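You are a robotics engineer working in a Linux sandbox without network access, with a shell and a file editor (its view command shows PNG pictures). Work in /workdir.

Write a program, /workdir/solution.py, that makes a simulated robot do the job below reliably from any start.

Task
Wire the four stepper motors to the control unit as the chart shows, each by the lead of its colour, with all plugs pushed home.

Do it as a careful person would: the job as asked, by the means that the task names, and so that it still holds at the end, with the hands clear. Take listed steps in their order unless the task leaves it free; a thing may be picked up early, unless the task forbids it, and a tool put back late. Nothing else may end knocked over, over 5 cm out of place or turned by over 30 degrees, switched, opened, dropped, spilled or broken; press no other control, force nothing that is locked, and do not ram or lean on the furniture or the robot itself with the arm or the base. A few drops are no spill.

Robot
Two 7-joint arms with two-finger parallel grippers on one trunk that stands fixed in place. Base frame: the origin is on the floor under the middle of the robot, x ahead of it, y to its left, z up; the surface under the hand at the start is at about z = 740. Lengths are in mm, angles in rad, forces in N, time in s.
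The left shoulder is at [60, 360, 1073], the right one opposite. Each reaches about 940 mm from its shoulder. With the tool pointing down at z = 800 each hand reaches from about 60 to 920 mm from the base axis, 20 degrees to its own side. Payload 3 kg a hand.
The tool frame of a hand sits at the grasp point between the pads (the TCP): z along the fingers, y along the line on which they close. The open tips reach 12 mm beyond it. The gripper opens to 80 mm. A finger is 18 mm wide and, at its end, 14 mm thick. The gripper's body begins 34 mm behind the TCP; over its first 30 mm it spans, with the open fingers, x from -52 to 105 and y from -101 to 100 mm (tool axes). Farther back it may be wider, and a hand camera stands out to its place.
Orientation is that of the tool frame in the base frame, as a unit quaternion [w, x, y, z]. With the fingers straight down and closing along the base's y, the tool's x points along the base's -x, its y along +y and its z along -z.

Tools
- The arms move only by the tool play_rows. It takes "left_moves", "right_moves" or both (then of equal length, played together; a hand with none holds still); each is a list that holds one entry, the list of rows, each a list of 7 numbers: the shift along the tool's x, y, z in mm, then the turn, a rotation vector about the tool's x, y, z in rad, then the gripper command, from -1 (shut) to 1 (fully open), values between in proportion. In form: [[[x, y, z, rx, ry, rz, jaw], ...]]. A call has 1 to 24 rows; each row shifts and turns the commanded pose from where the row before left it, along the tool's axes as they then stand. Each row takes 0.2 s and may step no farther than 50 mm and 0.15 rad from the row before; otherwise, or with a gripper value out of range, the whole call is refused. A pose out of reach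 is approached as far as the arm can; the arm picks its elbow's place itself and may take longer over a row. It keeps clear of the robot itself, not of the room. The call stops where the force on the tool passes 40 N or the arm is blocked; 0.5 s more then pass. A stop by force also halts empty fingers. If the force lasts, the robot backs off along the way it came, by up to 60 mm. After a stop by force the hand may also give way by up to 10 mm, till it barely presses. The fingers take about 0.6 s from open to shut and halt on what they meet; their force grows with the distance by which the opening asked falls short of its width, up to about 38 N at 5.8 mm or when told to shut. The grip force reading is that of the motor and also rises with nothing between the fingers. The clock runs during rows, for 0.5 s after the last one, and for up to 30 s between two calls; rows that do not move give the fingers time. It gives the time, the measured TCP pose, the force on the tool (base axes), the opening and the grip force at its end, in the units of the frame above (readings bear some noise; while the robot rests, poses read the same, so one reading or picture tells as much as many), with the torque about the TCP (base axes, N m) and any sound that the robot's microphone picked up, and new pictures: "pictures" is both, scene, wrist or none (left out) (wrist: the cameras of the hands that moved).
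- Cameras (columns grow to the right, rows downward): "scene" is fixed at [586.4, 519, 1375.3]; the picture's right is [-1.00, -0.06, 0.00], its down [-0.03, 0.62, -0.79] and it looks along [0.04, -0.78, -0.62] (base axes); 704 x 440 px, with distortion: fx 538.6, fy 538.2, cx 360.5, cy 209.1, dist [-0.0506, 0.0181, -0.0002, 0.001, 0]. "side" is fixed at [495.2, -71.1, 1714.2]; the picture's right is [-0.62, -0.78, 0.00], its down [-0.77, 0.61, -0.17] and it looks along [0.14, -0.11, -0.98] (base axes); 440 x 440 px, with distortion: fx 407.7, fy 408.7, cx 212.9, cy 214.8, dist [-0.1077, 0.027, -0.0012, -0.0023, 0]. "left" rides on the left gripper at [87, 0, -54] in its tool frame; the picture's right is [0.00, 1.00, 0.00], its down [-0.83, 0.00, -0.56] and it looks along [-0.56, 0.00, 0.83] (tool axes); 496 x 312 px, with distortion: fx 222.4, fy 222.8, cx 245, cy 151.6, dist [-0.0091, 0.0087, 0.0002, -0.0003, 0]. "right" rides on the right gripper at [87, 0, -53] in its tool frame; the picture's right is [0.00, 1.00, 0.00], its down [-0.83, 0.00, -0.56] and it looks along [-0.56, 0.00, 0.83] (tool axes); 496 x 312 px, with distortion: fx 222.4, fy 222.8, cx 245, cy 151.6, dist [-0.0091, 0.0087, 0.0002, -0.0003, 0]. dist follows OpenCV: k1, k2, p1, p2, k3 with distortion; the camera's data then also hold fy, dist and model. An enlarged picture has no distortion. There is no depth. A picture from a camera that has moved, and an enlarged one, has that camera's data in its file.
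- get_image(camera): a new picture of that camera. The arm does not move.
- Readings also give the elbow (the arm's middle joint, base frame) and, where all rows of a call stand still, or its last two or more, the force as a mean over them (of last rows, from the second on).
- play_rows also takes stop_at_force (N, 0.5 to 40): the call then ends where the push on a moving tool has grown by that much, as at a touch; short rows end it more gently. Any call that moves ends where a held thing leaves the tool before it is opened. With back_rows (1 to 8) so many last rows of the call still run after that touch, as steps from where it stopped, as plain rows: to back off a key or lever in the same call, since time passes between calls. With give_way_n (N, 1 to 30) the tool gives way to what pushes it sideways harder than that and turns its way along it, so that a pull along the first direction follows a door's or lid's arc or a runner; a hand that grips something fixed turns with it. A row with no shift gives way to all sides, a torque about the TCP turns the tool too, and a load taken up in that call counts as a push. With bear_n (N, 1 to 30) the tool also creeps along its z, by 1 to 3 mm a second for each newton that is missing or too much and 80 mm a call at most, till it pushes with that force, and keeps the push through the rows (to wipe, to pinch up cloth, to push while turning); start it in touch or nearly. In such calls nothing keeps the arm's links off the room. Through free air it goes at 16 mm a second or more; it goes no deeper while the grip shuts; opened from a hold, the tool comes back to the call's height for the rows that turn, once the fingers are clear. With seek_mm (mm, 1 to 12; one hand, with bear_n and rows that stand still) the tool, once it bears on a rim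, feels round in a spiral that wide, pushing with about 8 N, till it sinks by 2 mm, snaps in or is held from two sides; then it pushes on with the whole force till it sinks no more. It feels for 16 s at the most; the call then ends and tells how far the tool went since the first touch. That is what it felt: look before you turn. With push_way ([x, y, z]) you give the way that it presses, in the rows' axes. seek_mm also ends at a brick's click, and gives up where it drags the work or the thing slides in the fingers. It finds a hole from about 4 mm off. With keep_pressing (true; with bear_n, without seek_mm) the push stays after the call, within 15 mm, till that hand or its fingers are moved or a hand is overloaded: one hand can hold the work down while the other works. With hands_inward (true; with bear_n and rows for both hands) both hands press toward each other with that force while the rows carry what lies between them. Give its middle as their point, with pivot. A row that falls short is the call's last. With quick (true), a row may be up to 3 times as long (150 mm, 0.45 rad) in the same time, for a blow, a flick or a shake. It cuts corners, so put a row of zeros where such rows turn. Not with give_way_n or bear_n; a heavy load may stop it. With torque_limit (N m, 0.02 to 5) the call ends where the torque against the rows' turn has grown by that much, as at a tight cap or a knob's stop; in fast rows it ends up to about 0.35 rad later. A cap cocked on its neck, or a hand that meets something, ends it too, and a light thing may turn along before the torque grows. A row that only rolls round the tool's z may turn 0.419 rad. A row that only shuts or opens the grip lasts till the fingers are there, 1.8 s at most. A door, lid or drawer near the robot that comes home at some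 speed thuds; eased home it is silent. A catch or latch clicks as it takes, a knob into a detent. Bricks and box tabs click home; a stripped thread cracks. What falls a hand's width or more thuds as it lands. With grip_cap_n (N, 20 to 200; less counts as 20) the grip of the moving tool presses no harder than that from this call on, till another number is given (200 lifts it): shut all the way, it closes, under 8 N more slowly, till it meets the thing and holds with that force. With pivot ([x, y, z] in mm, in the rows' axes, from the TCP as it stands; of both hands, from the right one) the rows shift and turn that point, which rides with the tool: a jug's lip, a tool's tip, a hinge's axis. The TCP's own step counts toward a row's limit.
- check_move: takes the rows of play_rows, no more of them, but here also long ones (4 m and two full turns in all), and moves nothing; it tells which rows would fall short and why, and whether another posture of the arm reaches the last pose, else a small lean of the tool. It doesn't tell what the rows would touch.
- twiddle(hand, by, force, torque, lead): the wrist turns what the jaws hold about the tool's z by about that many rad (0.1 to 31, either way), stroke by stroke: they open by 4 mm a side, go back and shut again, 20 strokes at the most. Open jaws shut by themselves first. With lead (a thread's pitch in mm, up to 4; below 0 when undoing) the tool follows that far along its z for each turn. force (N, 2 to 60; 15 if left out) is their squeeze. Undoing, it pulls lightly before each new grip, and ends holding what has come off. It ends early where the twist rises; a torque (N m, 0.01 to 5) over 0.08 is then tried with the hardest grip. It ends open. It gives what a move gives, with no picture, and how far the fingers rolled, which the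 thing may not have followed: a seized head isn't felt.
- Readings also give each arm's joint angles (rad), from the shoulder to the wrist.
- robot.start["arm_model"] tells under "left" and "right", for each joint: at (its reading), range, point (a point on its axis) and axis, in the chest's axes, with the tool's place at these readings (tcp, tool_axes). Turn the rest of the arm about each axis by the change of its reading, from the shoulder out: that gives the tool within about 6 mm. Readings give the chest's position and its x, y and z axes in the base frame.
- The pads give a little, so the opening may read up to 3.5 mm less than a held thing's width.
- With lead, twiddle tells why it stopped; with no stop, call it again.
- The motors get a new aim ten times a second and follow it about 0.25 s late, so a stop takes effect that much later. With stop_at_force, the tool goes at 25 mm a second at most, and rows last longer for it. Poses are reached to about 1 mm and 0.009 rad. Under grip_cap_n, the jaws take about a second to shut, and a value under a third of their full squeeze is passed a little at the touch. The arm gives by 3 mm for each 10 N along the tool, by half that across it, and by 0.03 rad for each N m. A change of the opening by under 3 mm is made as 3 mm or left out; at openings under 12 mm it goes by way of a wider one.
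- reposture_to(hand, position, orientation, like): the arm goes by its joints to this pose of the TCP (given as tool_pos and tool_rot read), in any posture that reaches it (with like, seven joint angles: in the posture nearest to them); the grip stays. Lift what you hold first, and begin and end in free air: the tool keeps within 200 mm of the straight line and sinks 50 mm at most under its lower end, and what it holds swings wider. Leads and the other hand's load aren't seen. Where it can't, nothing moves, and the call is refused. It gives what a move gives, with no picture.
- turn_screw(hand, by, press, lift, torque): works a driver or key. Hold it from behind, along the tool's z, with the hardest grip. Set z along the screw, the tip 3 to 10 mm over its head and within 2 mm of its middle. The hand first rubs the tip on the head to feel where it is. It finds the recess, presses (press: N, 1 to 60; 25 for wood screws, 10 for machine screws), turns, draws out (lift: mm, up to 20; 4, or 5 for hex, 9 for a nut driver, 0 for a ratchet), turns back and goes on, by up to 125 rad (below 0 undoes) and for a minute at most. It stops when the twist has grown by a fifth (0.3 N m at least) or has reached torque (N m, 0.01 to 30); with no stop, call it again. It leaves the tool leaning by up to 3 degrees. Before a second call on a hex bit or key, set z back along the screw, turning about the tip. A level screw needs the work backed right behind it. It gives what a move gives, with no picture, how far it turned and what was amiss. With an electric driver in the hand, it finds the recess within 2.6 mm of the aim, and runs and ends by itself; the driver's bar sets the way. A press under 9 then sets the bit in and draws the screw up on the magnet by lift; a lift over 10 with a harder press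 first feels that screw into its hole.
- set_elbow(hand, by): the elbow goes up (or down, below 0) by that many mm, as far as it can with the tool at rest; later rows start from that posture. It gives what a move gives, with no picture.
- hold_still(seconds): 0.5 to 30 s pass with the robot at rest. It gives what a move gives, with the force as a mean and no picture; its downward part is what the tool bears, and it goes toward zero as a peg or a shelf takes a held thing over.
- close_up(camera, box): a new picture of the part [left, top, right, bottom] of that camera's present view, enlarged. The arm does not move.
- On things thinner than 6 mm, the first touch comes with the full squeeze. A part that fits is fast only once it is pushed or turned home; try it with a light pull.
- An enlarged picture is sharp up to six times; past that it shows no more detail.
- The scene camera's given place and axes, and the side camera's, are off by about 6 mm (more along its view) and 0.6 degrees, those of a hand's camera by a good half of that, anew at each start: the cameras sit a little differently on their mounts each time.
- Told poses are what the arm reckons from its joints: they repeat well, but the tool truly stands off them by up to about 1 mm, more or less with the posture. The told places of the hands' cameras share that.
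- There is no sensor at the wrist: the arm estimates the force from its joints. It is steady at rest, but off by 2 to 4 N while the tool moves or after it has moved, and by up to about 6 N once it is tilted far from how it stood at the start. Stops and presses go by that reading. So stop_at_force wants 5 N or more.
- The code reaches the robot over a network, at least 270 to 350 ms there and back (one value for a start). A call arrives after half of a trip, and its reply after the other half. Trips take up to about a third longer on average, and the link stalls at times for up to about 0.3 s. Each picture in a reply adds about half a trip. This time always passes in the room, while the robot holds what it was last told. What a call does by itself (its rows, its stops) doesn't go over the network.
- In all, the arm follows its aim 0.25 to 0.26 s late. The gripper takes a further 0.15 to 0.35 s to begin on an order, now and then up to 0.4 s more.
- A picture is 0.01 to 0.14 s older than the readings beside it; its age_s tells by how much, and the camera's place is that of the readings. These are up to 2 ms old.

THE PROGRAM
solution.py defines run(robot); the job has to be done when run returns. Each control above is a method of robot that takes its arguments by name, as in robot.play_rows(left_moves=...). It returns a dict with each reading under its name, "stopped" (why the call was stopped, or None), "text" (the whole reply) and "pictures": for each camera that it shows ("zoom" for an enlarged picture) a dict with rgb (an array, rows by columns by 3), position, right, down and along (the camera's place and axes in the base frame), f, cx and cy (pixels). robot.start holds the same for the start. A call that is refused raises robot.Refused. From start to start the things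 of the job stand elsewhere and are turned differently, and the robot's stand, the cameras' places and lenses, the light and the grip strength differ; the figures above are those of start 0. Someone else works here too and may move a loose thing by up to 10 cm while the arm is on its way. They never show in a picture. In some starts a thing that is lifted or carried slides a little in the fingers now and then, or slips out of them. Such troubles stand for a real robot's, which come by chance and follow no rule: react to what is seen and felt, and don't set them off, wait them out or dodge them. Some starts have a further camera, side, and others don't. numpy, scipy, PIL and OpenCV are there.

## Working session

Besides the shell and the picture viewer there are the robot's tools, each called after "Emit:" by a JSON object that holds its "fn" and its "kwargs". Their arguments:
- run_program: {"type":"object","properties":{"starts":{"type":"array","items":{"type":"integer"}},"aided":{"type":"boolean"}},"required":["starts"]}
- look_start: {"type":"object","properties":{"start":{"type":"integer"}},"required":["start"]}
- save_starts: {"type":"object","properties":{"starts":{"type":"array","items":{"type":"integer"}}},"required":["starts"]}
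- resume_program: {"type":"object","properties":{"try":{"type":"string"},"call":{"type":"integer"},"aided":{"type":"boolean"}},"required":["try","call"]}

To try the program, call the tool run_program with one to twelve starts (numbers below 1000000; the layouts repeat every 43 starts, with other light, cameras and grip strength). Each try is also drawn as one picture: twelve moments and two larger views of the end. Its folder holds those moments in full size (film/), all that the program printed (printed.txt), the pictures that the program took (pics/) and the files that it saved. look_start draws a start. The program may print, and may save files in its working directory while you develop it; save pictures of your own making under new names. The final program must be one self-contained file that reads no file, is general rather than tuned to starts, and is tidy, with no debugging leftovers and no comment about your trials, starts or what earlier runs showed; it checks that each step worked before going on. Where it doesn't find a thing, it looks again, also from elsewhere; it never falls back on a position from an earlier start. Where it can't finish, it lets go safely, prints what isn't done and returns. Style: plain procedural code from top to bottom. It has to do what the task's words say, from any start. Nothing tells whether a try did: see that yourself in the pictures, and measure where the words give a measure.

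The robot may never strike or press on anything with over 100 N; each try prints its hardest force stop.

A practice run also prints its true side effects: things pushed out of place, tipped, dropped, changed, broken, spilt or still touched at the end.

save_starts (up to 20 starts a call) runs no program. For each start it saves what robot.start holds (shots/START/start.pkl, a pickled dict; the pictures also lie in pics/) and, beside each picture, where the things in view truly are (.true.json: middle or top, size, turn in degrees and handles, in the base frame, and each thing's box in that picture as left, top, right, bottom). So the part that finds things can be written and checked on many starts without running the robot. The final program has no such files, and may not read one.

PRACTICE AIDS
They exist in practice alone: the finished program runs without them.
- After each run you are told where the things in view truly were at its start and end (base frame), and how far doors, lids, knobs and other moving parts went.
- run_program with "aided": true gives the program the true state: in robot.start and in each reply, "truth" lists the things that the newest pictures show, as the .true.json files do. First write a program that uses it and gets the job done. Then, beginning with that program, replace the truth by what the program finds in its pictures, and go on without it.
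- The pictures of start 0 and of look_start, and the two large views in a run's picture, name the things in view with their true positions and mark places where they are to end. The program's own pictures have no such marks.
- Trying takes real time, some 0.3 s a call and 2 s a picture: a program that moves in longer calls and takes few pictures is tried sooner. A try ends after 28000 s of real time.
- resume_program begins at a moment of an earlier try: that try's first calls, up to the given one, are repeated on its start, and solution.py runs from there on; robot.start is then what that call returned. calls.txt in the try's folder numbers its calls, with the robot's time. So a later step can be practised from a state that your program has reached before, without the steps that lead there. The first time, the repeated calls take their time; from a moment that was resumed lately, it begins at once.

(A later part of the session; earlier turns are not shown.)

```bash
cd /workdir && cat final.py && cat src/3_fitting.py src/5a_chart.py && grep -n "log\b\|DEV\|dump\|pickle\|open(" tmp/final.py
```

```text
# final.py [out] : the tidy program, without any logging
import glob,re,sys
parts=[]
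for f in sorted(glob.glob('/workdir/src/[1-79]*.py')):
    parts.append(''.join(l for l in open(f) if not l.lstrip().startswith('log(') and '#DEV' not in l).strip('\n'))
s='\n\n\n'.join(parts)+'\n'
compile(s,'x','exec'); assert not re.search(r'(?<![.\w])(log|show|dump)\(|NAME\b|dbg',s)
open(sys.argv[1] if len(sys.argv)>1 else '/workdir/solution.py','w').write(s)
print(len(s.splitlines()),'lines'); [print('LONG',i+1,len(l),l.strip()[:60]) for i,l in enumerate(s.splitlines()) if len(l)>120]
# ---------------------------------------------------------------- fitting shapes to edges

def outline(view, pose, shape, spacing):
    """Points of a convex shape that lie on its outline in a picture, their normals there, and the outline."""
    pixels = project(view, to_base(pose, shape))
    hull = cv2.convexHull(pixels.astype(np.float32), returnPoints=False)[:, 0]
    points, normals = [np.zeros((0, 3))], [np.zeros((0, 2))]
    for a, b in zip(hull, np.roll(hull, -1)):
        side = pixels[b] - pixels[a]
        length = np.linalg.norm(side)
        count = min(int(length / spacing), 40)
        if count:
            normal = np.array([side[1], -side[0]]) / length
            points.append(shape[a] + np.outer((np.arange(count) + .5) / count, shape[b] - shape[a]))
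            normals.append(np.tile(normal * np.sign(normal @ (pixels[a] - pixels.mean(axis=0))), (count, 1)))
    return np.vstack(points), np.vstack(normals), pixels[hull].astype(np.float32)


def depth_inside(polygon, pixels):
    return np.array([cv2.pointPolygonTest(polygon, (float(u), float(v)), True) for u, v in pixels])


def slopes(image, pixels, normals, reach):
    """How fast the image rises along each normal, in steps of a quarter pixel, and those steps."""
    steps = np.arange(-round(4 * reach), round(4 * reach) + 1) / 4
    line = pixels[:, None] + steps[:, None] * normals[:, None]
    tangents = (normals @ [[0, 1], [-1, 0]])[:, None]
    profile = np.mean([sample(image, line + k * tangents) for k in (-1.5, -.5, .5, 1.5)], axis=0)
    return 4 * ndimage.gaussian_filter1d(profile, 2.5, axis=1, order=1, mode="nearest"), steps


def matches(view, points, pixels, normals, response, steps, least):
    """For each point, the pixel along its normal where the response peaks, and whether that is an edge."""
    peak = (response * (1 - .3 * (steps / steps[-1]) ** 2)).argmax(axis=1)
    found = (response[np.arange(len(peak)), peak] > least) & (peak > 0) & (peak < len(steps) - 1)
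    return view, points, normals, pixels + steps[peak, None] * normals, found


def falling_edges(view, pose, points, normals, image, reach, least):
    pixels = project(view, to_base(pose, points))
    seen = in_picture(view, pixels, 2)
    rise, steps = slopes(image, pixels[seen], normals[seen], max(2., reach * pixels_per_mm(view, pose[0])))
    return matches(view, points[seen], pixels[seen], normals[seen], -rise, steps, least)


def plug_edges(view, pose, reach, colour):
    """Edge matches for a plug's coloured body and for its white nose."""
    image = balanced(view)
    spacing = max(2., .7 * pixels_per_mm(view, pose[0]))
    body, nose, tail = (outline(view, pose, shape, spacing) for shape in (BODY, NOSE, TAIL))
    eye = to_local(pose, view["position"])[0]
    covers = ([nose[2]] if eye > 0 else [tail[2]] if eye < -26 else []), [body[2]]
    channels = image @ CHROMA[colour], image.min(axis=2)
    found = []
    for (points, normals, _), polygons, channel in zip((body, nose), covers, channels):
        free = np.ones(len(points), bool)
        for polygon in polygons:
            free &= depth_inside(polygon, project(view, to_base(pose, points))) < -.6 * spacing
        found.append(falling_edges(view, pose, points[free], normals[free], channel, reach, .035))
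    return found


def unit_edges(view, pose, reach):
    points, normals, _ = outline(view, pose, UNIT, 3.)
    return [falling_edges(view, pose, points, normals, balanced(view) @ CHROMA["teal"], reach, .03)]


def rim_outline(view, pose):
    """Points on the middle line of a socket's rim, side by side, and their normals in the picture."""
    half = np.array([0, *RIM_SIZE]) / 2
    outward = np.repeat([[0, 1, 0], [0, -1, 0], [0, 0, 1], [0, 0, -1]], 12, axis=0)
    along = np.cross(outward, [1, 0, 0])
    points = (outward + along * np.tile(np.linspace(-.8, .8, 12), 4)[:, None]) * half
    pixels = project(view, to_base(pose, points))
    normals = (project(view, to_base(pose, points + along)) - pixels) @ [[0, 1], [-1, 0]]
    normals *= np.sign(np.sum(normals * (pixels - pixels.mean(axis=0)), axis=1, keepdims=True))
    return points, pixels, normals / np.linalg.norm(normals, axis=1, keepdims=True)


def rim_edges(view, pose, reach, white_face):
    """Edge matches for a socket's grey rim, between the dark hole and the face around it."""
    points, pixels, normals = rim_outline(view, pose)
    scale = pixels_per_mm(view, pose[0])
    image = np.log(balanced(view)[..., 0] + .15)
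    inner, steps = slopes(image, pixels - normals * scale * RIM_WIDTH / 2, normals, reach * scale)
    outer, _ = slopes(image, pixels + normals * scale * RIM_WIDTH / 2, normals, reach * scale)
    response = np.sqrt(np.maximum(inner, 0) * np.maximum(outer if white_face else -outer, 0))
    return [matches(view, points, pixels, normals, response, steps, .04)]


def shifted(pose, change):
    return compose(pose, (change[:3], Rotation.from_rotvec(change[3:]).as_matrix()))


def misfit(pose, edges):
    return np.concatenate([np.sum((project(view, to_base(pose, points)) - pixels) * normals, axis=1)
                           for view, points, normals, pixels, _ in edges])


def fit_pose(guess, spread, find_edges, reaches, noise=.4):
    """Move a shape from its guessed pose till it fits the edges that are found within shrinking reaches.

    spread is how far the guess may be off, in mm and degrees, along and about the shape's axes. Returns
    the pose and, for each set of edges, the share of its points that fit.
    """
    stiffness = 1 / np.concatenate([spread[:3], np.radians(spread[3:])]) ** 2
    nudges = np.diag([1e-2] * 3 + [1e-3] * 3)
    change = np.zeros(6)
    for reach in reaches:
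        edges = find_edges(shifted(guess, change), reach)
        found = np.concatenate([edge[4] for edge in edges])
        wide = max(noise, .3 * reach * pixels_per_mm(edges[0][0], guess[0]))
        for scale in np.geomspace(wide, max(noise, wide / 4), 4):
            errors = misfit(shifted(guess, change), edges)
            jacobian = np.column_stack([(misfit(shifted(guess, change + nudge), edges) - errors) / nudge.sum()
                                        for nudge in nudges])
            weights = found / (scale ** 2 + errors ** 2) / 4
            change -= np.linalg.solve(jacobian.T @ (jacobian * weights[:, None]) + np.diag(stiffness),
                                      jacobian.T @ (errors * weights) + stiffness * change)
    pose = shifted(guess, change)
    return pose, [np.sum(edge[4] & (abs(misfit(pose, [edge])) < 2.5 * noise)) / max(len(edge[4]), 1) for edge in edges]


def camera_error(view, width):
    """How far a hand's camera sits off its told place, in tool axes, from where it sees the pads' borders."""
    steps = np.linspace(0, 1, 10)[:, None]
    borders = [np.array(start) + steps * np.subtract(end, start) + [0, width / 2, 0]
               for start, end in (((9, 9.4, 9), (9, 9.55, -3.7)), ((6.5, 8.3, -5.7), (-7, 8.3, -5.7)))]
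    points = np.array([border * [1, side, 1] for border in borders for side in (-1, 1)])
    pixels = project(view, to_base(view["tool"], points))
    normals = (pixels[:, -1] - pixels[:, 0]) @ [[0, 1], [-1, 0]]
    normals *= np.sign(normals[:, :1]) * [[1], [-1], [1], [-1]] / np.linalg.norm(normals, axis=1, keepdims=True)
    normals = np.broadcast_to(normals[:, None], pixels.shape)
    darkness = -np.log(view["rgb"].mean(axis=2) + 15)
    across = np.arange(-13, 13.1, .75)
    errors = lattice(across, across, np.arange(-30, 30.1, 1.5)) @ camera_pose(view)[1].T @ view["tool"][1]
    pixels = project(view, to_base(view["tool"], points - errors[:, None, None]))
    contrast = sample(darkness, pixels + 2.5 * normals) - sample(darkness, pixels - 2.5 * normals)
    scores = np.minimum(contrast, .5).mean(axis=2).min(axis=1) + contrast.mean(axis=(1, 2)) / 3
    guess = shifted(view["tool"], np.r_[-errors[scores.argmax()], 0, 0, 0])
    pose, shares = fit_pose(guess, (3, 3, 3, .01, .01, .01), lambda at, reach: [
        falling_edges(view, at, border, -normal, darkness, reach, .08) for border, normal in zip(points, normals)],
        (2, 1.5, 1))
    return -to_local(view["tool"], pose[0]) if min(shares) > .75 else None


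def refit_rig(views, guess, reaches):
    pose, shares = fit_pose(guess, (10, 10, 1, .01, .01, 4), lambda at, reach: [
        edge for view in views for edge in unit_edges(view, at, reach)], reaches, noise=.8)
    return pose if max(shares) > .6 else None


def find_rig(views):
    """The rig's pose, from the outline of the teal control unit, or None."""
    inside = lattice((8, 54), np.linspace(-90, 90, 7), (67,)), lattice((0,), np.linspace(-88, 88, 5), (19,))
    around = np.vstack([lattice((72,), np.linspace(-90, 90, 5), (67,)), lattice((-8,), np.linspace(-90, 90, 5), (7,)),
                        lattice((15, 45), (-115, 115), (67,))])
    points = np.vstack([*inside, around])
    signs = np.r_[np.ones(len(points) - len(around)), -np.ones(len(around))]
    places = lattice(np.arange(620, 940, 6), np.arange(-350, 300, 6), (TABLE_Z,))
    masks = [blurred(colour_masks(view)["teal"], 2) for view in views]
    best = 0., None
    for yaw in range(-24, 25, 4):
        spots = places[:, None] + points @ turn("z", yaw).T
        scores = sum(sample(mask, project(view, spots)) for view, mask in zip(views, masks)) @ signs
        if scores.max() > best[0]:
            best = scores.max(), (places[scores.argmax()], turn("z", yaw))
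    return None if best[1] is None else refit_rig(views, best[1], (9, 6, 4, 3, 2))


# ---------------------------------------------------------------- reading the chart

CHART_CORNER, CHART_LEAN, CHART_SIZE = (245., 340., 310.), 22., (290, 680)
CHART_STOPS = (("right", 0, 300, 42), ("left", 40, 320, 40), ("right", -90, 270, 46), ("left", 130, 270, 46))


def straightened(job, view, corner, lean, size, scale):
    """An upright picture of a plane that faces the robot, from its upper left corner in rig axes on."""
    steps = lattice(*(np.arange(length * scale) / scale for length in size))
    points = corner + steps @ [turn("y", lean) @ -UP, [0, -1, 0]]
    pixels = np.float32(project(view, to_base(job["rig"], points))).reshape(size[0] * scale, -1, 2)
    return {"rgb": cv2.remap(view["rgb"], pixels, None, cv2.INTER_LINEAR), "grey": view["grey"]}


def blobs(mask):
    """The left, top, width and height of each connected part of a mask."""
    return cv2.connectedComponentsWithStats(np.uint8(mask))[2][1:, :4]


def chart_row(chart, colour):
    """Pictures of the names at the two ends of this colour's bar, the motor's and the port's, or None."""
    mask = colour_masks(chart)[colour]
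    bars = [bar for bar in blobs(mask) if bar[2] > max(100, 3 * bar[3])]
    if len(bars) != 1:
        return None
    left, top, width, height = bars[0]
    names = []
    for end, before, after in ((left, 70, 4), (left + width - 1, 4, 90)):
        level = top + int(np.nonzero(mask[top:top + height, max(end - 8, 0):end + 9])[0].mean())
        window = chart["rgb"][max(level - 33, 0):level + 24, max(end - before, 0):end + after, 0]
        light = cv2.threshold(window, 0, 1, cv2.THRESH_OTSU)[1]
        glyphs = np.array([(x, y, x + w, y + h) for x, y, w, h in blobs(light)
                           if h > 15 and x * y > 0 and x + w < light.shape[1] and y + h < light.shape[0]])
        if not len(glyphs):
            return None
        (x, y), (right, bottom) = glyphs.min(axis=0)[:2], glyphs.max(axis=0)[2:]
        names.append(window[y - 1:bottom + 1, x - 1:right + 1])
    return names


def label_likeness(job, view, socket, name):
    """How well the label over a socket matches a name from the chart, up to 1."""
    label = straightened(job, view, (0. if socket in PORTS else 15., socket + 16, 72.), 0., (24, 32), 4)["rgb"][..., 0]
    label = label if socket in PORTS else 255 - label
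    templates = [cv2.resize(name, None, fx=stretch * scale, fy=scale)
                 for scale in np.arange(38, 54, 2) / len(name) for stretch in (.85, .92, 1., 1.08)]
    return max((cv2.matchTemplate(label, template, cv2.TM_CCOEFF_NORMED).max()
                for template in templates if template.shape[1] < label.shape[1] - 3), default=0.)


def read_wiring(job):
    """Find each lead's motor and port from the chart and the rig's labels. Returns whether that worked."""
    scores = np.zeros((2, len(LEADS), len(LEADS)))
    for hand, y, height, tilt in CHART_STOPS:
        clear_for(job, hand)
        look_from(job, {hand: compose(job["rig"], (np.array([-190., y, height]), hand_rotation(0, tilt)))})
        view = look_closely(job, hand, to_base(job["rig"], lattice((180,), (-320, 320), (140,))), 0)
        chart = straightened(job, view, CHART_CORNER, CHART_LEAN, CHART_SIZE, 1)
        rows = [chart_row(chart, colour) for colour in LEADS]
        log('chart',hand,[row and [name.shape for name in row] for row in rows])
        if None in rows:
            continue
        for side, sockets in enumerate((MOTORS, PORTS)):
            for first in (0, 2):
                view = look_closely(job, hand, to_base(job["rig"], lattice((8,), sockets[first:first + 2], (60,))), 30)
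                scores[side, :, first:first + 2] += [[label_likeness(job, view, socket, row[side])
                                                      for socket in sockets[first:first + 2]] for row in rows]
        log(scores.round(2))
        motors, ports = (linear_sum_assignment(-part)[1] for part in scores)
        job["wiring"] = {colour: (MOTORS[i], PORTS[k]) for colour, i, k in zip(LEADS, motors, ports)}
        if np.array_equal(scores.argmax(axis=2), [motors, ports]) and scores.max(axis=2).min() > .7:
            break
    return "wiring" in job


265:    image = np.log(balanced(view)[..., 0] + .15)
315:    darkness = -np.log(view["rgb"].mean(axis=2) + 15)
```

Emit:
{"fn": "run_program", "kwargs": {"starts": [251,252,253,254,255,256,257,262,264,267,271,276]}}

```text
start 251: the program ran to its end; ended at 1099 s after 585 calls; force stops 0; side effects: none; picture: runs/047_start251/film.png
truly, at the start (base frame, mm): red lead middle [681.0, 173.0, 742.0]; red plug middle [591.0, 96.0, 746.0], turned 142.0 degrees; red plug middle [628.0, 68.0, 746.0], turned 142.0 degrees; green lead middle [742.0, -191.0, 742.0]; green plug middle [713.0, -76.0, 746.0], turned 3.0 degrees; green plug middle [759.0, -74.0, 746.0], turned 3.0 degrees; blue lead middle [761.0, 185.0, 765.0]; blue plug middle [700.0, 91.0, 746.0], turned 160.0 degrees; blue plug middle [744.0, 76.0, 746.0], turned 160.0 degrees; yellow lead middle [651.0, -176.0, 742.0]; yellow plug middle [583.0, -80.0, 746.0], turned 24.0 degrees; yellow plug middle [625.0, -61.0, 746.0], turned 24.0 degrees; levelling nut middle [641.0, 298.0, 747.0], turned 0.0 degrees; levelling nut middle [641.0, 373.0, 747.0], turned 0.0 degrees; levelling nut middle [713.0, 310.0, 747.0], turned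 0.0 degrees; levelling nut middle [713.0, 385.0, 747.0], turned 0.0 degrees
truly, at the end (base frame, mm): red lead middle [659.0, 82.0, 760.0]; red plug middle [772.0, 36.0, 780.0], turned -90.0 degrees; red plug middle [772.0, 120.0, 780.0], turned -90.0 degrees; green lead middle [674.0, -127.0, 763.0]; green plug middle [772.0, -9.0, 780.0], turned -88.0 degrees; green plug middle [772.0, -249.0, 780.0], turned -91.0 degrees; blue lead middle [674.0, 71.0, 768.0]; blue plug middle [772.0, -52.0, 780.0], turned -91.0 degrees; blue plug middle [772.0, 190.0, 780.0], turned -90.0 degrees; yellow lead middle [659.0, -145.0, 759.0]; yellow plug middle [772.0, -96.0, 780.0], turned -91.0 degrees; yellow plug middle [771.0, -181.0, 780.0], turned -88.0 degrees; levelling nut middle [641.0, 373.0, 747.0], turned 0.0 degrees; levelling nut middle [641.0, 298.0, 747.0], turned 0.0 degrees; levelling nut middle [713.0, 385.0, 747.0], turned 0.0 degrees; levelling nut middle [713.0, 310.0, 747.0], turned 0.0 degrees
All four motors are wired, with all plugs pushed home.

start 252: the program ran to its end; ended at 994 s after 501 calls; force stops 1, the hardest at 44 N; side effects: none; picture: runs/047_start252/film.png
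truly, at the start (base frame, mm): red lead middle [569.0, 15.0, 742.0]; red plug middle [600.0, -98.0, 746.0], turned -153.0 degrees; red plug middle [642.0, -78.0, 746.0], turned -153.0 degrees; green lead middle [708.0, -353.0, 742.0]; green plug middle [686.0, -236.0, 746.0], turned 0.0 degrees; green plug middle [732.0, -237.0, 746.0], turned 0.0 degrees; blue lead middle [749.0, -24.0, 742.0]; blue plug middle [696.0, -121.0, 746.0], turned 150.0 degrees; blue plug middle [736.0, -144.0, 746.0], turned 150.0 degrees; yellow lead middle [581.0, -362.0, 742.0]; yellow plug middle [602.0, -246.0, 746.0], turned -22.0 degrees; yellow plug middle [645.0, -263.0, 746.0], turned -22.0 degrees; levelling nut middle [641.0, 198.0, 747.0], turned 0.0 degrees; levelling nut middle [641.0, 273.0, 747.0], turned 0.0 degrees; levelling nut middle [713.0, 210.0, 747.0], turned 0.0 degrees; levelling nut middle [713.0, 285.0, 747.0], turned 0.0 degrees
truly, at the end (base frame, mm): red lead middle [659.0, -18.0, 759.0]; red plug middle [772.0, -64.0, 780.0], turned -89.0 degrees; red plug middle [772.0, 20.0, 780.0], turned -90.0 degrees; green lead middle [674.0, -229.0, 764.0]; green plug middle [772.0, -108.0, 780.0], turned -90.0 degrees; green plug middle [772.0, -350.0, 780.0], turned -90.0 degrees; blue lead middle [676.0, -37.0, 763.0]; blue plug middle [772.0, -152.0, 780.0], turned -90.0 degrees; blue plug middle [772.0, 90.0, 780.0], turned -89.0 degrees; yellow lead middle [659.0, -245.0, 759.0]; yellow plug middle [772.0, -196.0, 780.0], turned -90.0 degrees; yellow plug middle [772.0, -280.0, 780.0], turned -90.0 degrees; levelling nut middle [641.0, 273.0, 747.0], turned 0.0 degrees; levelling nut middle [713.0, 285.0, 747.0], turned 0.0 degrees; levelling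 nut middle [641.0, 198.0, 747.0], turned 0.0 degrees; heated bed middle [755.0, 450.0, 759.0], turned -90.0 degrees
All four motors are wired, with all plugs pushed home.

start 253: the program ran to its end; ended at 759 s after 393 calls; force stops 1, the hardest at 42 N; side effects: none; picture: runs/047_start253/film.png
truly, at the start (base frame, mm): red lead middle [549.0, 143.0, 741.0]; red plug middle [584.0, 30.0, 746.0], turned -151.0 degrees; red plug middle [624.0, 52.0, 746.0], turned -151.0 degrees; green lead middle [714.0, -233.0, 742.0]; green plug middle [686.0, -118.0, 746.0], turned 2.0 degrees; green plug middle [732.0, -116.0, 746.0], turned 2.0 degrees; blue lead middle [738.0, 115.0, 742.0]; blue plug middle [705.0, 2.0, 746.0], turned 175.0 degrees; blue plug middle [751.0, -2.0, 746.0], turned 175.0 degrees; yellow lead middle [583.0, -178.0, 742.0]; yellow plug middle [589.0, -60.0, 746.0], turned -14.0 degrees; yellow plug middle [634.0, -71.0, 746.0], turned -14.0 degrees; levelling nut middle [641.0, 298.0, 747.0], turned 0.0 degrees; levelling nut middle [713.0, 310.0, 747.0], turned 0.0 degrees; linear bearing middle [789.0, 315.0, 751.0], turned -90.0 degrees; levelling nut middle [641.0, 373.0, 747.0], turned 0.0 degrees
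truly, at the end (base frame, mm): red lead middle [660.0, 85.0, 759.0]; red plug middle [772.0, 36.0, 780.0], turned -90.0 degrees; red plug middle [772.0, 120.0, 780.0], turned -90.0 degrees; green lead middle [673.0, -128.0, 765.0]; green plug middle [772.0, -8.0, 780.0], turned -89.0 degrees; green plug middle [772.0, -249.0, 780.0], turned -92.0 degrees; blue lead middle [675.0, 69.0, 761.0]; blue plug middle [772.0, -52.0, 780.0], turned -91.0 degrees; blue plug middle [772.0, 190.0, 780.0], turned -90.0 degrees; yellow lead middle [659.0, -143.0, 759.0]; yellow plug middle [772.0, -96.0, 780.0], turned -90.0 degrees; yellow plug middle [772.0, -180.0, 780.0], turned -90.0 degrees; levelling nut middle [641.0, 373.0, 747.0], turned 0.0 degrees; levelling nut middle [641.0, 298.0, 747.0], turned 0.0 degrees; levelling nut middle [713.0, 385.0, 747.0], turned 0.0 degrees; levelling nut middle [713.0, 310.0, 747.0], turned 0.0 degrees
All four motors are wired, with all plugs pushed home.

start 254: the program ran to its end; ended at 807 s after 421 calls; force stops 0; side effects: none; picture: runs/047_start254/film.png
truly, at the start (base frame, mm): red lead middle [645.0, 125.0, 742.0]; red plug middle [602.0, 15.0, 746.0], turned 170.0 degrees; red plug middle [648.0, 7.0, 746.0], turned 170.0 degrees; green lead middle [744.0, -271.0, 742.0]; green plug middle [707.0, -159.0, 746.0], turned 7.0 degrees; green plug middle [753.0, -153.0, 746.0], turned 7.0 degrees; blue lead middle [749.0, 42.0, 742.0]; blue plug middle [696.0, -56.0, 746.0], turned 151.0 degrees; blue plug middle [737.0, -79.0, 746.0], turned 151.0 degrees; yellow lead middle [645.0, -253.0, 742.0]; yellow plug middle [583.0, -152.0, 746.0], turned 20.0 degrees; yellow plug middle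 [627.0, -136.0, 746.0], turned 20.0 degrees; levelling nut middle [641.0, 248.0, 747.0], turned 0.0 degrees; levelling nut middle [713.0, 260.0, 747.0], turned 0.0 degrees; levelling nut middle [641.0, 323.0, 747.0], turned 0.0 degrees; linear bearing middle [789.0, 265.0, 751.0], turned -90.0 degrees
truly, at the end (base frame, mm): red lead middle [659.0, 35.0, 759.0]; red plug middle [772.0, -14.0, 780.0], turned -90.0 degrees; red plug middle [772.0, 70.0, 780.0], turned -90.0 degrees; green lead middle [674.0, -178.0, 762.0]; green plug middle [772.0, -58.0, 780.0], turned -89.0 degrees; green plug middle [772.0, -300.0, 780.0], turned -91.0 degrees; blue lead middle [674.0, 16.0, 764.0]; blue plug middle [772.0, -102.0, 780.0], turned -91.0 degrees; blue plug middle [772.0, 140.0, 780.0], turned -90.0 degrees; yellow lead middle [659.0, -194.0, 760.0]; yellow plug middle [772.0, -146.0, 780.0], turned -90.0 degrees; yellow plug middle [772.0, -230.0, 780.0], turned -90.0 degrees; levelling nut middle [641.0, 323.0, 747.0], turned 0.0 degrees; levelling nut middle [641.0, 248.0, 747.0], turned 0.0 degrees; levelling nut middle [713.0, 335.0, 747.0], turned 0.0 degrees; levelling nut middle [713.0, 260.0, 747.0], turned 0.0 degrees
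All four motors are wired, with all plugs pushed home.

start 255: the program ran to its end; ended at 743 s after 382 calls; force stops 0; side effects: none; picture: runs/047_start255/film.png
truly, at the start (base frame, mm): red lead middle [606.0, 204.0, 742.0]; red plug middle [589.0, 87.0, 746.0], turned -177.0 degrees; red plug middle [635.0, 90.0, 746.0], turned -177.0 degrees; green lead middle [746.0, -193.0, 742.0]; green plug middle [710.0, -82.0, 746.0], turned 10.0 degrees; green plug middle [755.0, -74.0, 746.0], turned 10.0 degrees; blue lead middle [674.0, 106.0, 742.0]; blue plug middle [673.0, -13.0, 746.0], turned -164.0 degrees; blue plug middle [718.0, -1.0, 746.0], turned -164.0 degrees; yellow lead middle [544.0, -224.0, 740.0]; yellow plug middle [587.0, -114.0, 746.0], turned -32.0 degrees; yellow plug middle [626.0, -139.0, 746.0], turned -33.0 degrees; levelling nut middle [641.0, 298.0, 747.0], turned 0.0 degrees; levelling nut middle [641.0, 373.0, 747.0], turned 0.0 degrees; levelling nut middle [713.0, 310.0, 747.0], turned 0.0 degrees; levelling nut middle [713.0, 385.0, 747.0], turned 0.0 degrees
truly, at the end (base frame, mm): red lead middle [660.0, 85.0, 759.0]; red plug middle [772.0, 36.0, 780.0], turned -90.0 degrees; red plug middle [772.0, 120.0, 780.0], turned -90.0 degrees; green lead middle [674.0, -127.0, 765.0]; green plug middle [772.0, -8.0, 780.0], turned -89.0 degrees; green plug middle [772.0, -250.0, 780.0], turned -90.0 degrees; blue lead middle [675.0, 70.0, 761.0]; blue plug middle [772.0, -52.0, 780.0], turned -90.0 degrees; blue plug middle [772.0, 190.0, 780.0], turned -88.0 degrees; yellow lead middle [659.0, -143.0, 759.0]; yellow plug middle [772.0, -96.0, 780.0], turned -90.0 degrees; yellow plug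 middle [772.0, -180.0, 780.0], turned -90.0 degrees; levelling nut middle [641.0, 373.0, 747.0], turned 0.0 degrees; levelling nut middle [641.0, 298.0, 747.0], turned 0.0 degrees; levelling nut middle [713.0, 385.0, 747.0], turned 0.0 degrees; levelling nut middle [713.0, 310.0, 747.0], turned 0.0 degrees
All four motors are wired, with all plugs pushed home.

start 256: the program ran to its end; ended at 708 s after 372 calls; force stops 0; side effects: none; picture: runs/047_start256/film.png
truly, at the start (base frame, mm): red lead middle [585.0, 143.0, 742.0]; red plug middle [597.0, 26.0, 746.0], turned -163.0 degrees; red plug middle [641.0, 39.0, 746.0], turned -163.0 degrees; green lead middle [688.0, -204.0, 742.0]; green plug middle [692.0, -86.0, 746.0], turned -13.0 degrees; green plug middle [737.0, -96.0, 746.0], turned -13.0 degrees; blue lead middle [715.0, 194.0, 742.0]; blue plug middle [695.0, 78.0, 746.0], turned -179.0 degrees; blue plug middle [741.0, 79.0, 746.0], turned -179.0 degrees; yellow lead middle [616.0, -198.0, 742.0]; yellow plug middle [593.0, -83.0, 746.0], turned 0.0 degrees; yellow plug middle [639.0, -82.0, 746.0], turned 0.0 degrees; levelling nut middle [641.0, 298.0, 747.0], turned 0.0 degrees; levelling nut middle [713.0, 310.0, 747.0], turned 0.0 degrees; linear bearing middle [789.0, 315.0, 751.0], turned -90.0 degrees; levelling nut middle [641.0, 373.0, 747.0], turned 0.0 degrees
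truly, at the end (base frame, mm): red lead middle [659.0, 85.0, 759.0]; red plug middle [772.0, 36.0, 780.0], turned -89.0 degrees; red plug middle [772.0, 120.0, 780.0], turned -91.0 degrees; green lead middle [675.0, -128.0, 761.0]; green plug middle [772.0, -8.0, 780.0], turned -90.0 degrees; green plug middle [772.0, -250.0, 780.0], turned -91.0 degrees; blue lead middle [674.0, 68.0, 763.0]; blue plug middle [772.0, -52.0, 780.0], turned -91.0 degrees; blue plug middle [772.0, 190.0, 780.0], turned -90.0 degrees; yellow lead middle [659.0, -144.0, 759.0]; yellow plug middle [772.0, -96.0, 780.0], turned -90.0 degrees; yellow plug middle [772.0, -180.0, 780.0], turned -90.0 degrees; levelling nut middle [641.0, 373.0, 747.0], turned 0.0 degrees; levelling nut middle [641.0, 298.0, 747.0], turned 0.0 degrees; levelling nut middle [713.0, 385.0, 747.0], turned 0.0 degrees; levelling nut middle [713.0, 310.0, 747.0], turned 0.0 degrees
All four motors are wired, with all plugs pushed home.

start 257: the program ran to its end; ended at 773 s after 408 calls; force stops 0; side effects: none; picture: runs/047_start257/film.png
truly, at the start (base frame, mm): red lead middle [550.0, 108.0, 741.0]; red plug middle [587.0, -4.0, 746.0], turned -150.0 degrees; red plug middle [627.0, 19.0, 746.0], turned -150.0 degrees; green lead middle [747.0, -201.0, 742.0]; green plug middle [698.0, -99.0, 746.0], turned 24.0 degrees; green plug middle [740.0, -81.0, 746.0], turned 24.0 degrees; blue lead middle [713.0, 115.0, 742.0]; blue plug middle [688.0, 0.0, 746.0], turned 179.0 degrees; blue plug middle [734.0, -1.0, 746.0], turned 179.0 degrees; yellow lead middle [640.0, -290.0, 742.0]; yellow plug middle [609.0, -176.0, 746.0], turned 4.0 degrees; yellow plug middle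 [655.0, -173.0, 746.0], turned 4.0 degrees; levelling nut middle [641.0, 298.0, 747.0], turned 0.0 degrees; levelling nut middle [713.0, 310.0, 747.0], turned 0.0 degrees; levelling nut middle [641.0, 373.0, 747.0], turned 0.0 degrees; levelling nut middle [713.0, 385.0, 747.0], turned 0.0 degrees
truly, at the end (base frame, mm): red lead middle [659.0, 84.0, 759.0]; red plug middle [772.0, 36.0, 780.0], turned -90.0 degrees; red plug middle [772.0, 120.0, 780.0], turned -90.0 degrees; green lead middle [675.0, -124.0, 762.0]; green plug middle [772.0, -8.0, 780.0], turned -89.0 degrees; green plug middle [772.0, -250.0, 780.0], turned -91.0 degrees; blue lead middle [674.0, 68.0, 764.0]; blue plug middle [772.0, -52.0, 780.0], turned -91.0 degrees; blue plug middle [772.0, 190.0, 780.0], turned -89.0 degrees; yellow lead middle [660.0, -146.0, 759.0]; yellow plug middle [772.0, -96.0, 780.0], turned -90.0 degrees; yellow plug middle [772.0, -180.0, 780.0], turned -90.0 degrees; levelling nut middle [641.0, 373.0, 747.0], turned 0.0 degrees; levelling nut middle [641.0, 298.0, 747.0], turned 0.0 degrees; levelling nut middle [713.0, 385.0, 747.0], turned 0.0 degrees; levelling nut middle [713.0, 310.0, 747.0], turned 0.0 degrees
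All four motors are wired, with all plugs pushed home.

start 262: the program ran to its end; ended at 1625 s after 794 calls; force stops 0; side effects: none; picture: runs/047_start262/film.png
truly, at the start (base frame, mm): red lead middle [548.0, 155.0, 741.0]; red plug middle [587.0, 44.0, 746.0], turned -149.0 degrees; red plug middle [626.0, 67.0, 746.0], turned -149.0 degrees; green lead middle [743.0, -183.0, 743.0]; green plug middle [714.0, -60.0, 747.0], turned 3.0 degrees; green plug middle [773.0, -74.0, 746.0], turned 3.0 degrees; blue lead middle [744.0, 148.0, 742.0]; blue plug middle [704.0, 38.0, 746.0], turned 170.0 degrees; blue plug middle [749.0, 29.0, 746.0], turned 170.0 degrees; yellow lead middle [704.0, -152.0, 743.0]; yellow plug middle [618.0, -66.0, 746.0], turned 35.0 degrees; yellow plug middle [660.0, -46.0, 746.0], turned 34.0 degrees; levelling nut middle [641.0, 298.0, 747.0], turned 0.0 degrees; levelling nut middle [713.0, 310.0, 747.0], turned 0.0 degrees; levelling nut middle [641.0, 373.0, 747.0], turned 0.0 degrees; levelling nut middle [713.0, 385.0, 747.0], turned 0.0 degrees
truly, at the end (base frame, mm): red lead middle [659.0, 83.0, 759.0]; red plug middle [772.0, 35.0, 780.0], turned -88.0 degrees; red plug middle [772.0, 120.0, 780.0], turned -91.0 degrees; green lead middle [685.0, -122.0, 761.0]; green plug middle [772.0, -8.0, 780.0], turned -90.0 degrees; green plug middle [772.0, -250.0, 780.0], turned -90.0 degrees; blue lead middle [674.0, 68.0, 761.0]; blue plug middle [772.0, -52.0, 780.0], turned -91.0 degrees; blue plug middle [772.0, 189.0, 780.0], turned -88.0 degrees; yellow lead middle [663.0, -137.0, 761.0]; yellow plug middle [772.0, -96.0, 780.0], turned -90.0 degrees; yellow plug middle [772.0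, -180.0, 780.0], turned -91.0 degrees; levelling nut middle [641.0, 373.0, 747.0], turned 0.0 degrees; levelling nut middle [641.0, 298.0, 747.0], turned 0.0 degrees; levelling nut middle [713.0, 385.0, 747.0], turned 0.0 degrees; levelling nut middle [713.0, 310.0, 747.0], turned 0.0 degrees
All four motors are wired, with all plugs pushed home.

start 264: the program ran to its end; ended at 892 s after 453 calls; force stops 0; side effects: none; picture: runs/047_start264/film.png
truly, at the start (base frame, mm): red lead middle [601.0, 192.0, 742.0]; red plug middle [584.0, 75.0, 746.0], turned -177.0 degrees; red plug middle [630.0, 78.0, 746.0], turned -177.0 degrees; green lead middle [731.0, -180.0, 743.0]; green plug middle [693.0, -69.0, 746.0], turned 12.0 degrees; green plug middle [739.0, -63.0, 746.0], turned 5.0 degrees; blue lead middle [709.0, 118.0, 742.0]; blue plug middle [679.0, 4.0, 746.0], turned 177.0 degrees; blue plug middle [725.0, 1.0, 746.0], turned 177.0 degrees; yellow lead middle [701.0, -251.0, 743.0]; yellow plug middle [625.0, -158.0, 746.0], turned 29.0 degrees; yellow plug middle [656.0, -148.0, 747.0], turned 40.0 degrees; levelling nut middle [641.0, 298.0, 747.0], turned 0.0 degrees; levelling nut middle [641.0, 373.0, 747.0], turned 0.0 degrees; levelling nut middle [713.0, 310.0, 747.0], turned 0.0 degrees; levelling nut middle [713.0, 385.0, 747.0], turned 0.0 degrees
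truly, at the end (base frame, mm): red lead middle [660.0, 85.0, 759.0]; red plug middle [772.0, 36.0, 780.0], turned -90.0 degrees; red plug middle [772.0, 120.0, 780.0], turned -90.0 degrees; green lead middle [675.0, -135.0, 761.0]; green plug middle [772.0, -9.0, 780.0], turned -88.0 degrees; green plug middle [772.0, -250.0, 780.0], turned -90.0 degrees; blue lead middle [675.0, 70.0, 761.0]; blue plug middle [772.0, -52.0, 780.0], turned -92.0 degrees; blue plug middle [772.0, 190.0, 780.0], turned -90.0 degrees; yellow lead middle [659.0, -141.0, 761.0]; yellow plug middle [772.0, -96.0, 780.0], turned -90.0 degrees; yellow plug middle [772.0, -180.0, 780.0], turned -90.0 degrees; levelling nut middle [641.0, 373.0, 747.0], turned 0.0 degrees; levelling nut middle [641.0, 298.0, 747.0], turned 0.0 degrees; levelling nut middle [713.0, 385.0, 747.0], turned 0.0 degrees; levelling nut middle [713.0, 310.0, 747.0], turned 0.0 degrees
All four motors are wired, with all plugs pushed home.

start 267: the program ran to its end; ended at 793 s after 404 calls; force stops 0; side effects: none; picture: runs/047_start267/film.png
truly, at the start (base frame, mm): red lead middle [661.0, 168.0, 742.0]; red plug middle [588.0, 74.0, 746.0], turned 150.0 degrees; red plug middle [630.0, 56.0, 746.0], turned 155.0 degrees; green lead middle [735.0, -248.0, 742.0]; green plug middle [683.0, -141.0, 746.0], turned 15.0 degrees; green plug middle [728.0, -130.0, 746.0], turned 15.0 degrees; blue lead middle [752.0, 191.0, 742.0]; blue plug middle [725.0, 89.0, 746.0], turned 180.0 degrees; blue plug middle [753.0, 65.0, 746.0], turned 173.0 degrees; yellow lead middle [646.0, -137.0, 742.0]; yellow plug middle [628.0, -24.0, 746.0], turned 5.0 degrees; yellow plug middle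 [674.0, -20.0, 746.0], turned 5.0 degrees; levelling nut middle [641.0, 298.0, 747.0], turned 0.0 degrees; levelling nut middle [713.0, 310.0, 747.0], turned 0.0 degrees; levelling nut middle [641.0, 373.0, 747.0], turned 0.0 degrees; linear bearing middle [789.0, 315.0, 751.0], turned -90.0 degrees
truly, at the end (base frame, mm): red lead middle [660.0, 86.0, 760.0]; red plug middle [772.0, 36.0, 780.0], turned -89.0 degrees; red plug middle [772.0, 120.0, 780.0], turned -91.0 degrees; green lead middle [674.0, -128.0, 764.0]; green plug middle [772.0, -8.0, 780.0], turned -89.0 degrees; green plug middle [772.0, -250.0, 780.0], turned -91.0 degrees; blue lead middle [674.0, 69.0, 763.0]; blue plug middle [772.0, -52.0, 780.0], turned -91.0 degrees; blue plug middle [772.0, 190.0, 780.0], turned -89.0 degrees; yellow lead middle [659.0, -136.0, 760.0]; yellow plug middle [772.0, -96.0, 780.0], turned -90.0 degrees; yellow plug middle [772.0, -181.0, 780.0], turned -88.0 degrees; levelling nut middle [641.0, 373.0, 747.0], turned 0.0 degrees; levelling nut middle [641.0, 298.0, 747.0], turned 0.0 degrees; levelling nut middle [713.0, 385.0, 747.0], turned 0.0 degrees; levelling nut middle [713.0, 310.0, 747.0], turned 0.0 degrees
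All four motors are wired, with all plugs pushed home.

start 271: the program ran to its end; ended at 741 s after 392 calls; force stops 0; side effects: none; picture: runs/047_start271/film.png
truly, at the start (base frame, mm): red lead middle [629.0, 124.0, 742.0]; red plug middle [618.0, 7.0, 746.0], turned -174.0 degrees; red plug middle [663.0, 12.0, 746.0], turned -174.0 degrees; green lead middle [703.0, -177.0, 743.0]; green plug middle [707.0, -61.0, 746.0], turned -14.0 degrees; green plug middle [753.0, -69.0, 746.0], turned -12.0 degrees; blue lead middle [712.0, 139.0, 742.0]; blue plug middle [709.0, 21.0, 746.0], turned -170.0 degrees; blue plug middle [754.0, 29.0, 746.0], turned -170.0 degrees; yellow lead middle [649.0, -233.0, 743.0]; yellow plug middle [599.0, -121.0, 746.0], turned 17.0 degrees; yellow plug middle [639.0, -124.0, 746.0], turned 22.0 degrees; levelling nut middle [641.0, 298.0, 747.0], turned 0.0 degrees; levelling nut middle [713.0, 310.0, 747.0], turned 0.0 degrees; levelling nut middle [641.0, 373.0, 747.0], turned 0.0 degrees; linear bearing middle [789.0, 315.0, 751.0], turned -90.0 degrees
truly, at the end (base frame, mm): red lead middle [659.0, 83.0, 759.0]; red plug middle [772.0, 35.0, 780.0], turned -88.0 degrees; red plug middle [772.0, 120.0, 780.0], turned -91.0 degrees; green lead middle [676.0, -137.0, 762.0]; green plug middle [772.0, -8.0, 780.0], turned -89.0 degrees; green plug middle [772.0, -250.0, 780.0], turned -90.0 degrees; blue lead middle [674.0, 69.0, 763.0]; blue plug middle [772.0, -52.0, 780.0], turned -91.0 degrees; blue plug middle [772.0, 190.0, 780.0], turned -90.0 degrees; yellow lead middle [660.0, -146.0, 760.0]; yellow plug middle [772.0, -96.0, 780.0], turned -90.0 degrees; yellow plug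 middle [772.0, -180.0, 780.0], turned -90.0 degrees; levelling nut middle [641.0, 373.0, 747.0], turned 0.0 degrees; levelling nut middle [641.0, 298.0, 747.0], turned 0.0 degrees; levelling nut middle [713.0, 385.0, 747.0], turned 0.0 degrees; levelling nut middle [713.0, 310.0, 747.0], turned 0.0 degrees
All four motors are wired, with all plugs pushed home.

start 276: the program ran to its end; ended at 1194 s after 589 calls; force stops 0; side effects: none; picture: runs/047_start276/film.png
truly, at the start (base frame, mm): red lead middle [666.0, 147.0, 742.0]; red plug middle [609.0, 44.0, 746.0], turned 162.0 degrees; red plug middle [653.0, 30.0, 746.0], turned 162.0 degrees; green lead middle [720.0, -247.0, 743.0]; green plug middle [686.0, -134.0, 746.0], turned 5.0 degrees; green plug middle [732.0, -129.0, 747.0], turned 6.0 degrees; blue lead middle [765.0, 182.0, 763.0]; blue plug middle [703.0, 92.0, 747.0], turned 154.0 degrees; blue plug middle [744.0, 72.0, 746.0], turned 154.0 degrees; yellow lead middle [734.0, -150.0, 742.0]; yellow plug middle [702.0, -36.0, 746.0], turned 4.0 degrees; yellow plug middle [748.0, -33.0, 746.0], turned 4.0 degrees; levelling nut middle [641.0, 298.0, 747.0], turned 0.0 degrees; levelling nut middle [641.0, 373.0, 747.0], turned 0.0 degrees; levelling nut middle [713.0, 310.0, 747.0], turned 0.0 degrees; levelling nut middle [713.0, 385.0, 747.0], turned 0.0 degrees
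truly, at the end (base frame, mm): red lead middle [659.0, 81.0, 760.0]; red plug middle [772.0, 36.0, 780.0], turned -90.0 degrees; red plug middle [772.0, 120.0, 780.0], turned -91.0 degrees; green lead middle [675.0, -131.0, 759.0]; green plug middle [772.0, -8.0, 780.0], turned -89.0 degrees; green plug middle [772.0, -250.0, 780.0], turned -91.0 degrees; blue lead middle [676.0, 76.0, 770.0]; blue plug middle [772.0, -52.0, 780.0], turned -91.0 degrees; blue plug middle [772.0, 190.0, 780.0], turned -90.0 degrees; yellow lead middle [746.0, -102.0, 765.0]; yellow plug middle [772.0, -96.0, 781.0], turned 90.0 degrees; yellow plug middle [772.0, -179.0, 780.0], turned -93.0 degrees; levelling nut middle [641.0, 373.0, 747.0], turned 0.0 degrees; levelling nut middle [641.0, 298.0, 747.0], turned 0.0 degrees; levelling nut middle [713.0, 385.0, 747.0], turned 0.0 degrees; levelling nut middle [713.0, 310.0, 747.0], turned 0.0 degrees
All four motors are wired, with all plugs pushed home.
```

```bash
cd /workdir && python3 lg.py 047 251 252 253 262 276 | cut -c1-380; ls runs/047_start276/film | tail -5
```

```text
#### 251
0 Er; 1 plug green M2 right 22.7 | grasp 12.3 (-70 -50 20|107 -1 -12) seated 0.5
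2 plug green Y right 3.8 | put down 15.1
3 plug green Y right 0.9 | put down 15.1
4 plug green Y right 9.2 | grasp 9.0 (-79 -211 21|-53 10 12) | put down 15.1
5 plug green Y right 3.2 | put down 15.1
6 plug green Y right 5.2 | grasp 8.1 (-87 -211 21|-48 -15 12) | put down 15.1
7 plug green Y right 8.8 | grasp 9.0 (-89 -210 16|-45 -4 0) | push 4.0 True False [ 0.2 0.7 -0.8] [-10.8 -0.4 1.4] | push 7.0 True False [ 3.8 0.8 -0.7] [-10. -0.3 0.5] | push 10.0 True True [ 5.2 0.7 -1.2] [-16.2 0.1 3.1] seated 6.0
8 plug blue Z left 19.9 | no grip
9 M3l; 10 drag red X left 20.8 (13, 59, 50, 0, '(-143 120 7|-126 0 0)')
11 Xl; 12 Zl; 13 drag yellow M4 right 90.9 (5, 270, 25, -35, '(-102 -80 6|54 0 0)')
14 M1l; 15 M4r; #### 252
0 Er; 1 Xl; 2 plug green Y right 20.7 | no grip
3 M2r; 4 Yr; 5 drag blue M3 right 47.3 (3, 119, 25, 0, '(-135 28 6|-121 0 0)')
6 drag blue Z left 38.7 (15, 150, 130, 0, '(-84 36 6|-84 0 0)') | down [0.1 0.2 4.7] | pinch 0.0
7 drag blue M3 left 39.3 (0, 90, 25, 0, '(-143 56 6|-119 0 0)')
8 drag blue Z left 35.9 (15, 150, 130, 0, '(-73 49 6|-81 0 0)')
9 plug blue Z left 21.5 | grasp 17.5 (-78 61 17|-76 -24 9) | down [-0. -0.4 2.1] | shut 14.7 48.2 | push 4.0 True False [-7.3 -0.2 -4.2] [-33.6 3.8 -0.7] | push 7.0 True False [-4.6 -0.1 -7.5] [-34. 3.8 -5.6] | push 10.0 True False [-1.8 0. -8.9] [-32.3 4.5 -8.4] seated 0.0
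10 drag blue M3 right 4.3 (8, 270, 85, -35, '(-102 28 6|-52 0 0)')
11 M3r; 12 drag yellow M4 right 91.3 (5, 300, 50, -35, '(-103 -96 6|56 0 0)')
13 M4r; 14 plug red M1 left 92.5 | STOP 925.1 (left hand): the force on the tool passed its limit at 44 N (the readings are from after the stop); | push 4.0 False True [-0.2 -0.2 -0.3] [-6.5 3.7 3.7] seated -0.7
#### 253
0 Xl; 1 Er; 2 drag blue M3 left 31.2 (11, 119, 25, -35, '(-116 40 6|-93 0 0)')
3 plug blue M3 left 18.4 | STOP 260.0 (left hand): the force on the tool passed its limit at 42 N (the readings are from after the stop); | push 4.0 False True [-0.9 -0.1 -0.1] [-9.6 4.6 3.5] seated -0.6
4 Zl; 5 M2r; 6 Yr; 7 drag yellow M4 right 90.9 (5, 29, 25, -35, '(-93 -63 6|48 0 0)')
8 drag red M1 right 91.0 (5, 300, 25, -35, '(-190 14 6|-93 0 0)')
9 M1l; 10 M4r; #### 262
0 Xl; 1 Er; 2 plug green M2 right 26.7 | no grip
3 drag green M2 right 36.3 (11, 90, 50, 35, '(-115 -22 6|100 0 0)') | down [0.3 1.1 4.7] | pinch 0.0
4 drag blue Z left 37.3 (14, 180, 130, -35, '(-65 68 6|-66 0 0)')
5 plug blue Z left 20.0 | grasp 8.5 (-64 82 15|-47 -25 4) seated 2.2
6 M3l; 7 plug green M2 right 41.5 | no grip
8 drag green M2 right 40.8 (12, 180, 130, 0, '(-84 -73 6|47 0 0)') | down [0.1 0.9 4.7] | STOP 503.4 (right hand): the held thing left the tool; | dragged 0.3 [ 0.8 0. -2. ] stopped in row 3 (right hand): the held thing left the tool; the commanded pose is now the measured one
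9 drag green M2 right 41.1 (10, 180, 130, 35, '(-84 -77 6|48 0 0)') | down [-0.1 0.4 5.1] | pinch 0.0
10 drag green M2 right 41.4 (13, 210, 50, 35, '(-74 -91 6|70 0 0)') | down [ 0.6 -0. 4.6] | pinch 0.0
11 plug green M2 right 24.5 | no grip
12 plug green M2 right 38.0 | no grip
13 drag green M2 right 38.0 (13, 180, 130, 35, '(-78 -90 6|46 0 0)')
14 drag green Y right 30.4 (17, 119, 130, 35, '(-39 -94 6|8 0 0)')
15 drag green M2 right 34.3 (6, 150, 50, 35, '(-89 -60 6|50 0 0)')
16 drag green Y right 29.5 (12, 270, 130, 35, '(-99 -181 6|44 0 0)')
17 drag green Y right 25.5 (11, 90, 25, 0, '(-64 -195 6|25 0 0)')
18 Yr; 19 drag green M2 right 2.2 (5, 90, 130, 0, '(-98 -87 6|15 0 0)')
20 drag green M2 right 1.2 (5, 90, 25, 35, '(-115 -58 6|16 0 0)')
21 drag green M2 left 1.5 (5, 270, 50, 0, '(-105 -151 6|-9 0 0)')
22 drag green M2 right 1.8 (6, 59, 85, 35, '(-71 -72 6|-5 0 0)')
23 drag green M2 right 2.0 (8, 270, 85, 0, '(-99 -152 6|-8 0 0)')
24 drag green M2 right 1.9 (6, 270, 25, -35, '(-80 -184 6|1 0 0)')
25 plug green M2 right 11.4 | grasp 12.4 (-92 -200 12|-11 -9 -0) seated 0.4
26 M1l; 27 drag yellow M4 left 93.3 (7, 210, 85, 35, '(-148 33 6|67 0 0)')
28 M4r; #### 276
0 Xl; 1 plug green M2 right 24.0 | grasp 9.2 (-99 -108 15|97 -11 -8) seated -0.2
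2 drag blue Z left 35.2 (17, 239, 85, -35, '(-124 -19 6|-124 0 0)')
3 drag blue M3 left 27.4 (2, 330, 25, 0, '(-127 47 6|-94 0 0)')
4 drag blue Z left 29.8 (17, 59, 85, -35, '(-124 55 6|-119 0 0)')
5 drag blue Z left 27.6 (19, 300, 25, -35, '(-135 -12 6|-100 0 0)')
6 plug blue M3 left 32.9 | enter [-12.6 -0.2 -0.3] False -8.9 [ 0.4 -0.9 1.4] seek seated -0.4
7 drag blue Z left 3.5 (7, 180, 85, 0, '(-76 102 6|-29 0 0)')
8 drag yellow E right 33.5 (17, 29, 50, 35, '(-88 80 6|109 0 0)')
9 Zl; 10 drag yellow E right 39.0 (14, 90, 50, 0, '(-72 96 6|102 0 0)') | down [ 0.6 -0.1 3.5]
11 plug green Y right 11.3 | grasp 12.3 (-53 -82 17|-30 -10 12) | down [-0.2 0.4 4.1] | shut 23.7 0.0
12 drag green Y right 3.7 (7, 239, 85, -35, '(-81 -157 6|-44 0 0)')
13 plug green Y right 9.0 | grasp 10.1 (-82 -96 12|15 -12 0) | down [ 0.7 -0.1 3.9] seated -0.1
14 drag yellow E right 31.6 (16, 29, 50, 35, '(-91 122 6|108 0 0)')
15 drag yellow E right 28.5 (16, 90, 25, 0, '(-115 131 6|115 0 0)')
16 plug yellow E right 14.5 | grasp 9.0 (-74 79 15|132 -5 -8) seated -0.1
17 M1l; 18 M4r; 
07_561s.png
08_777s.png
09_910s.png
10_1063s.png
11_1194s.png
```

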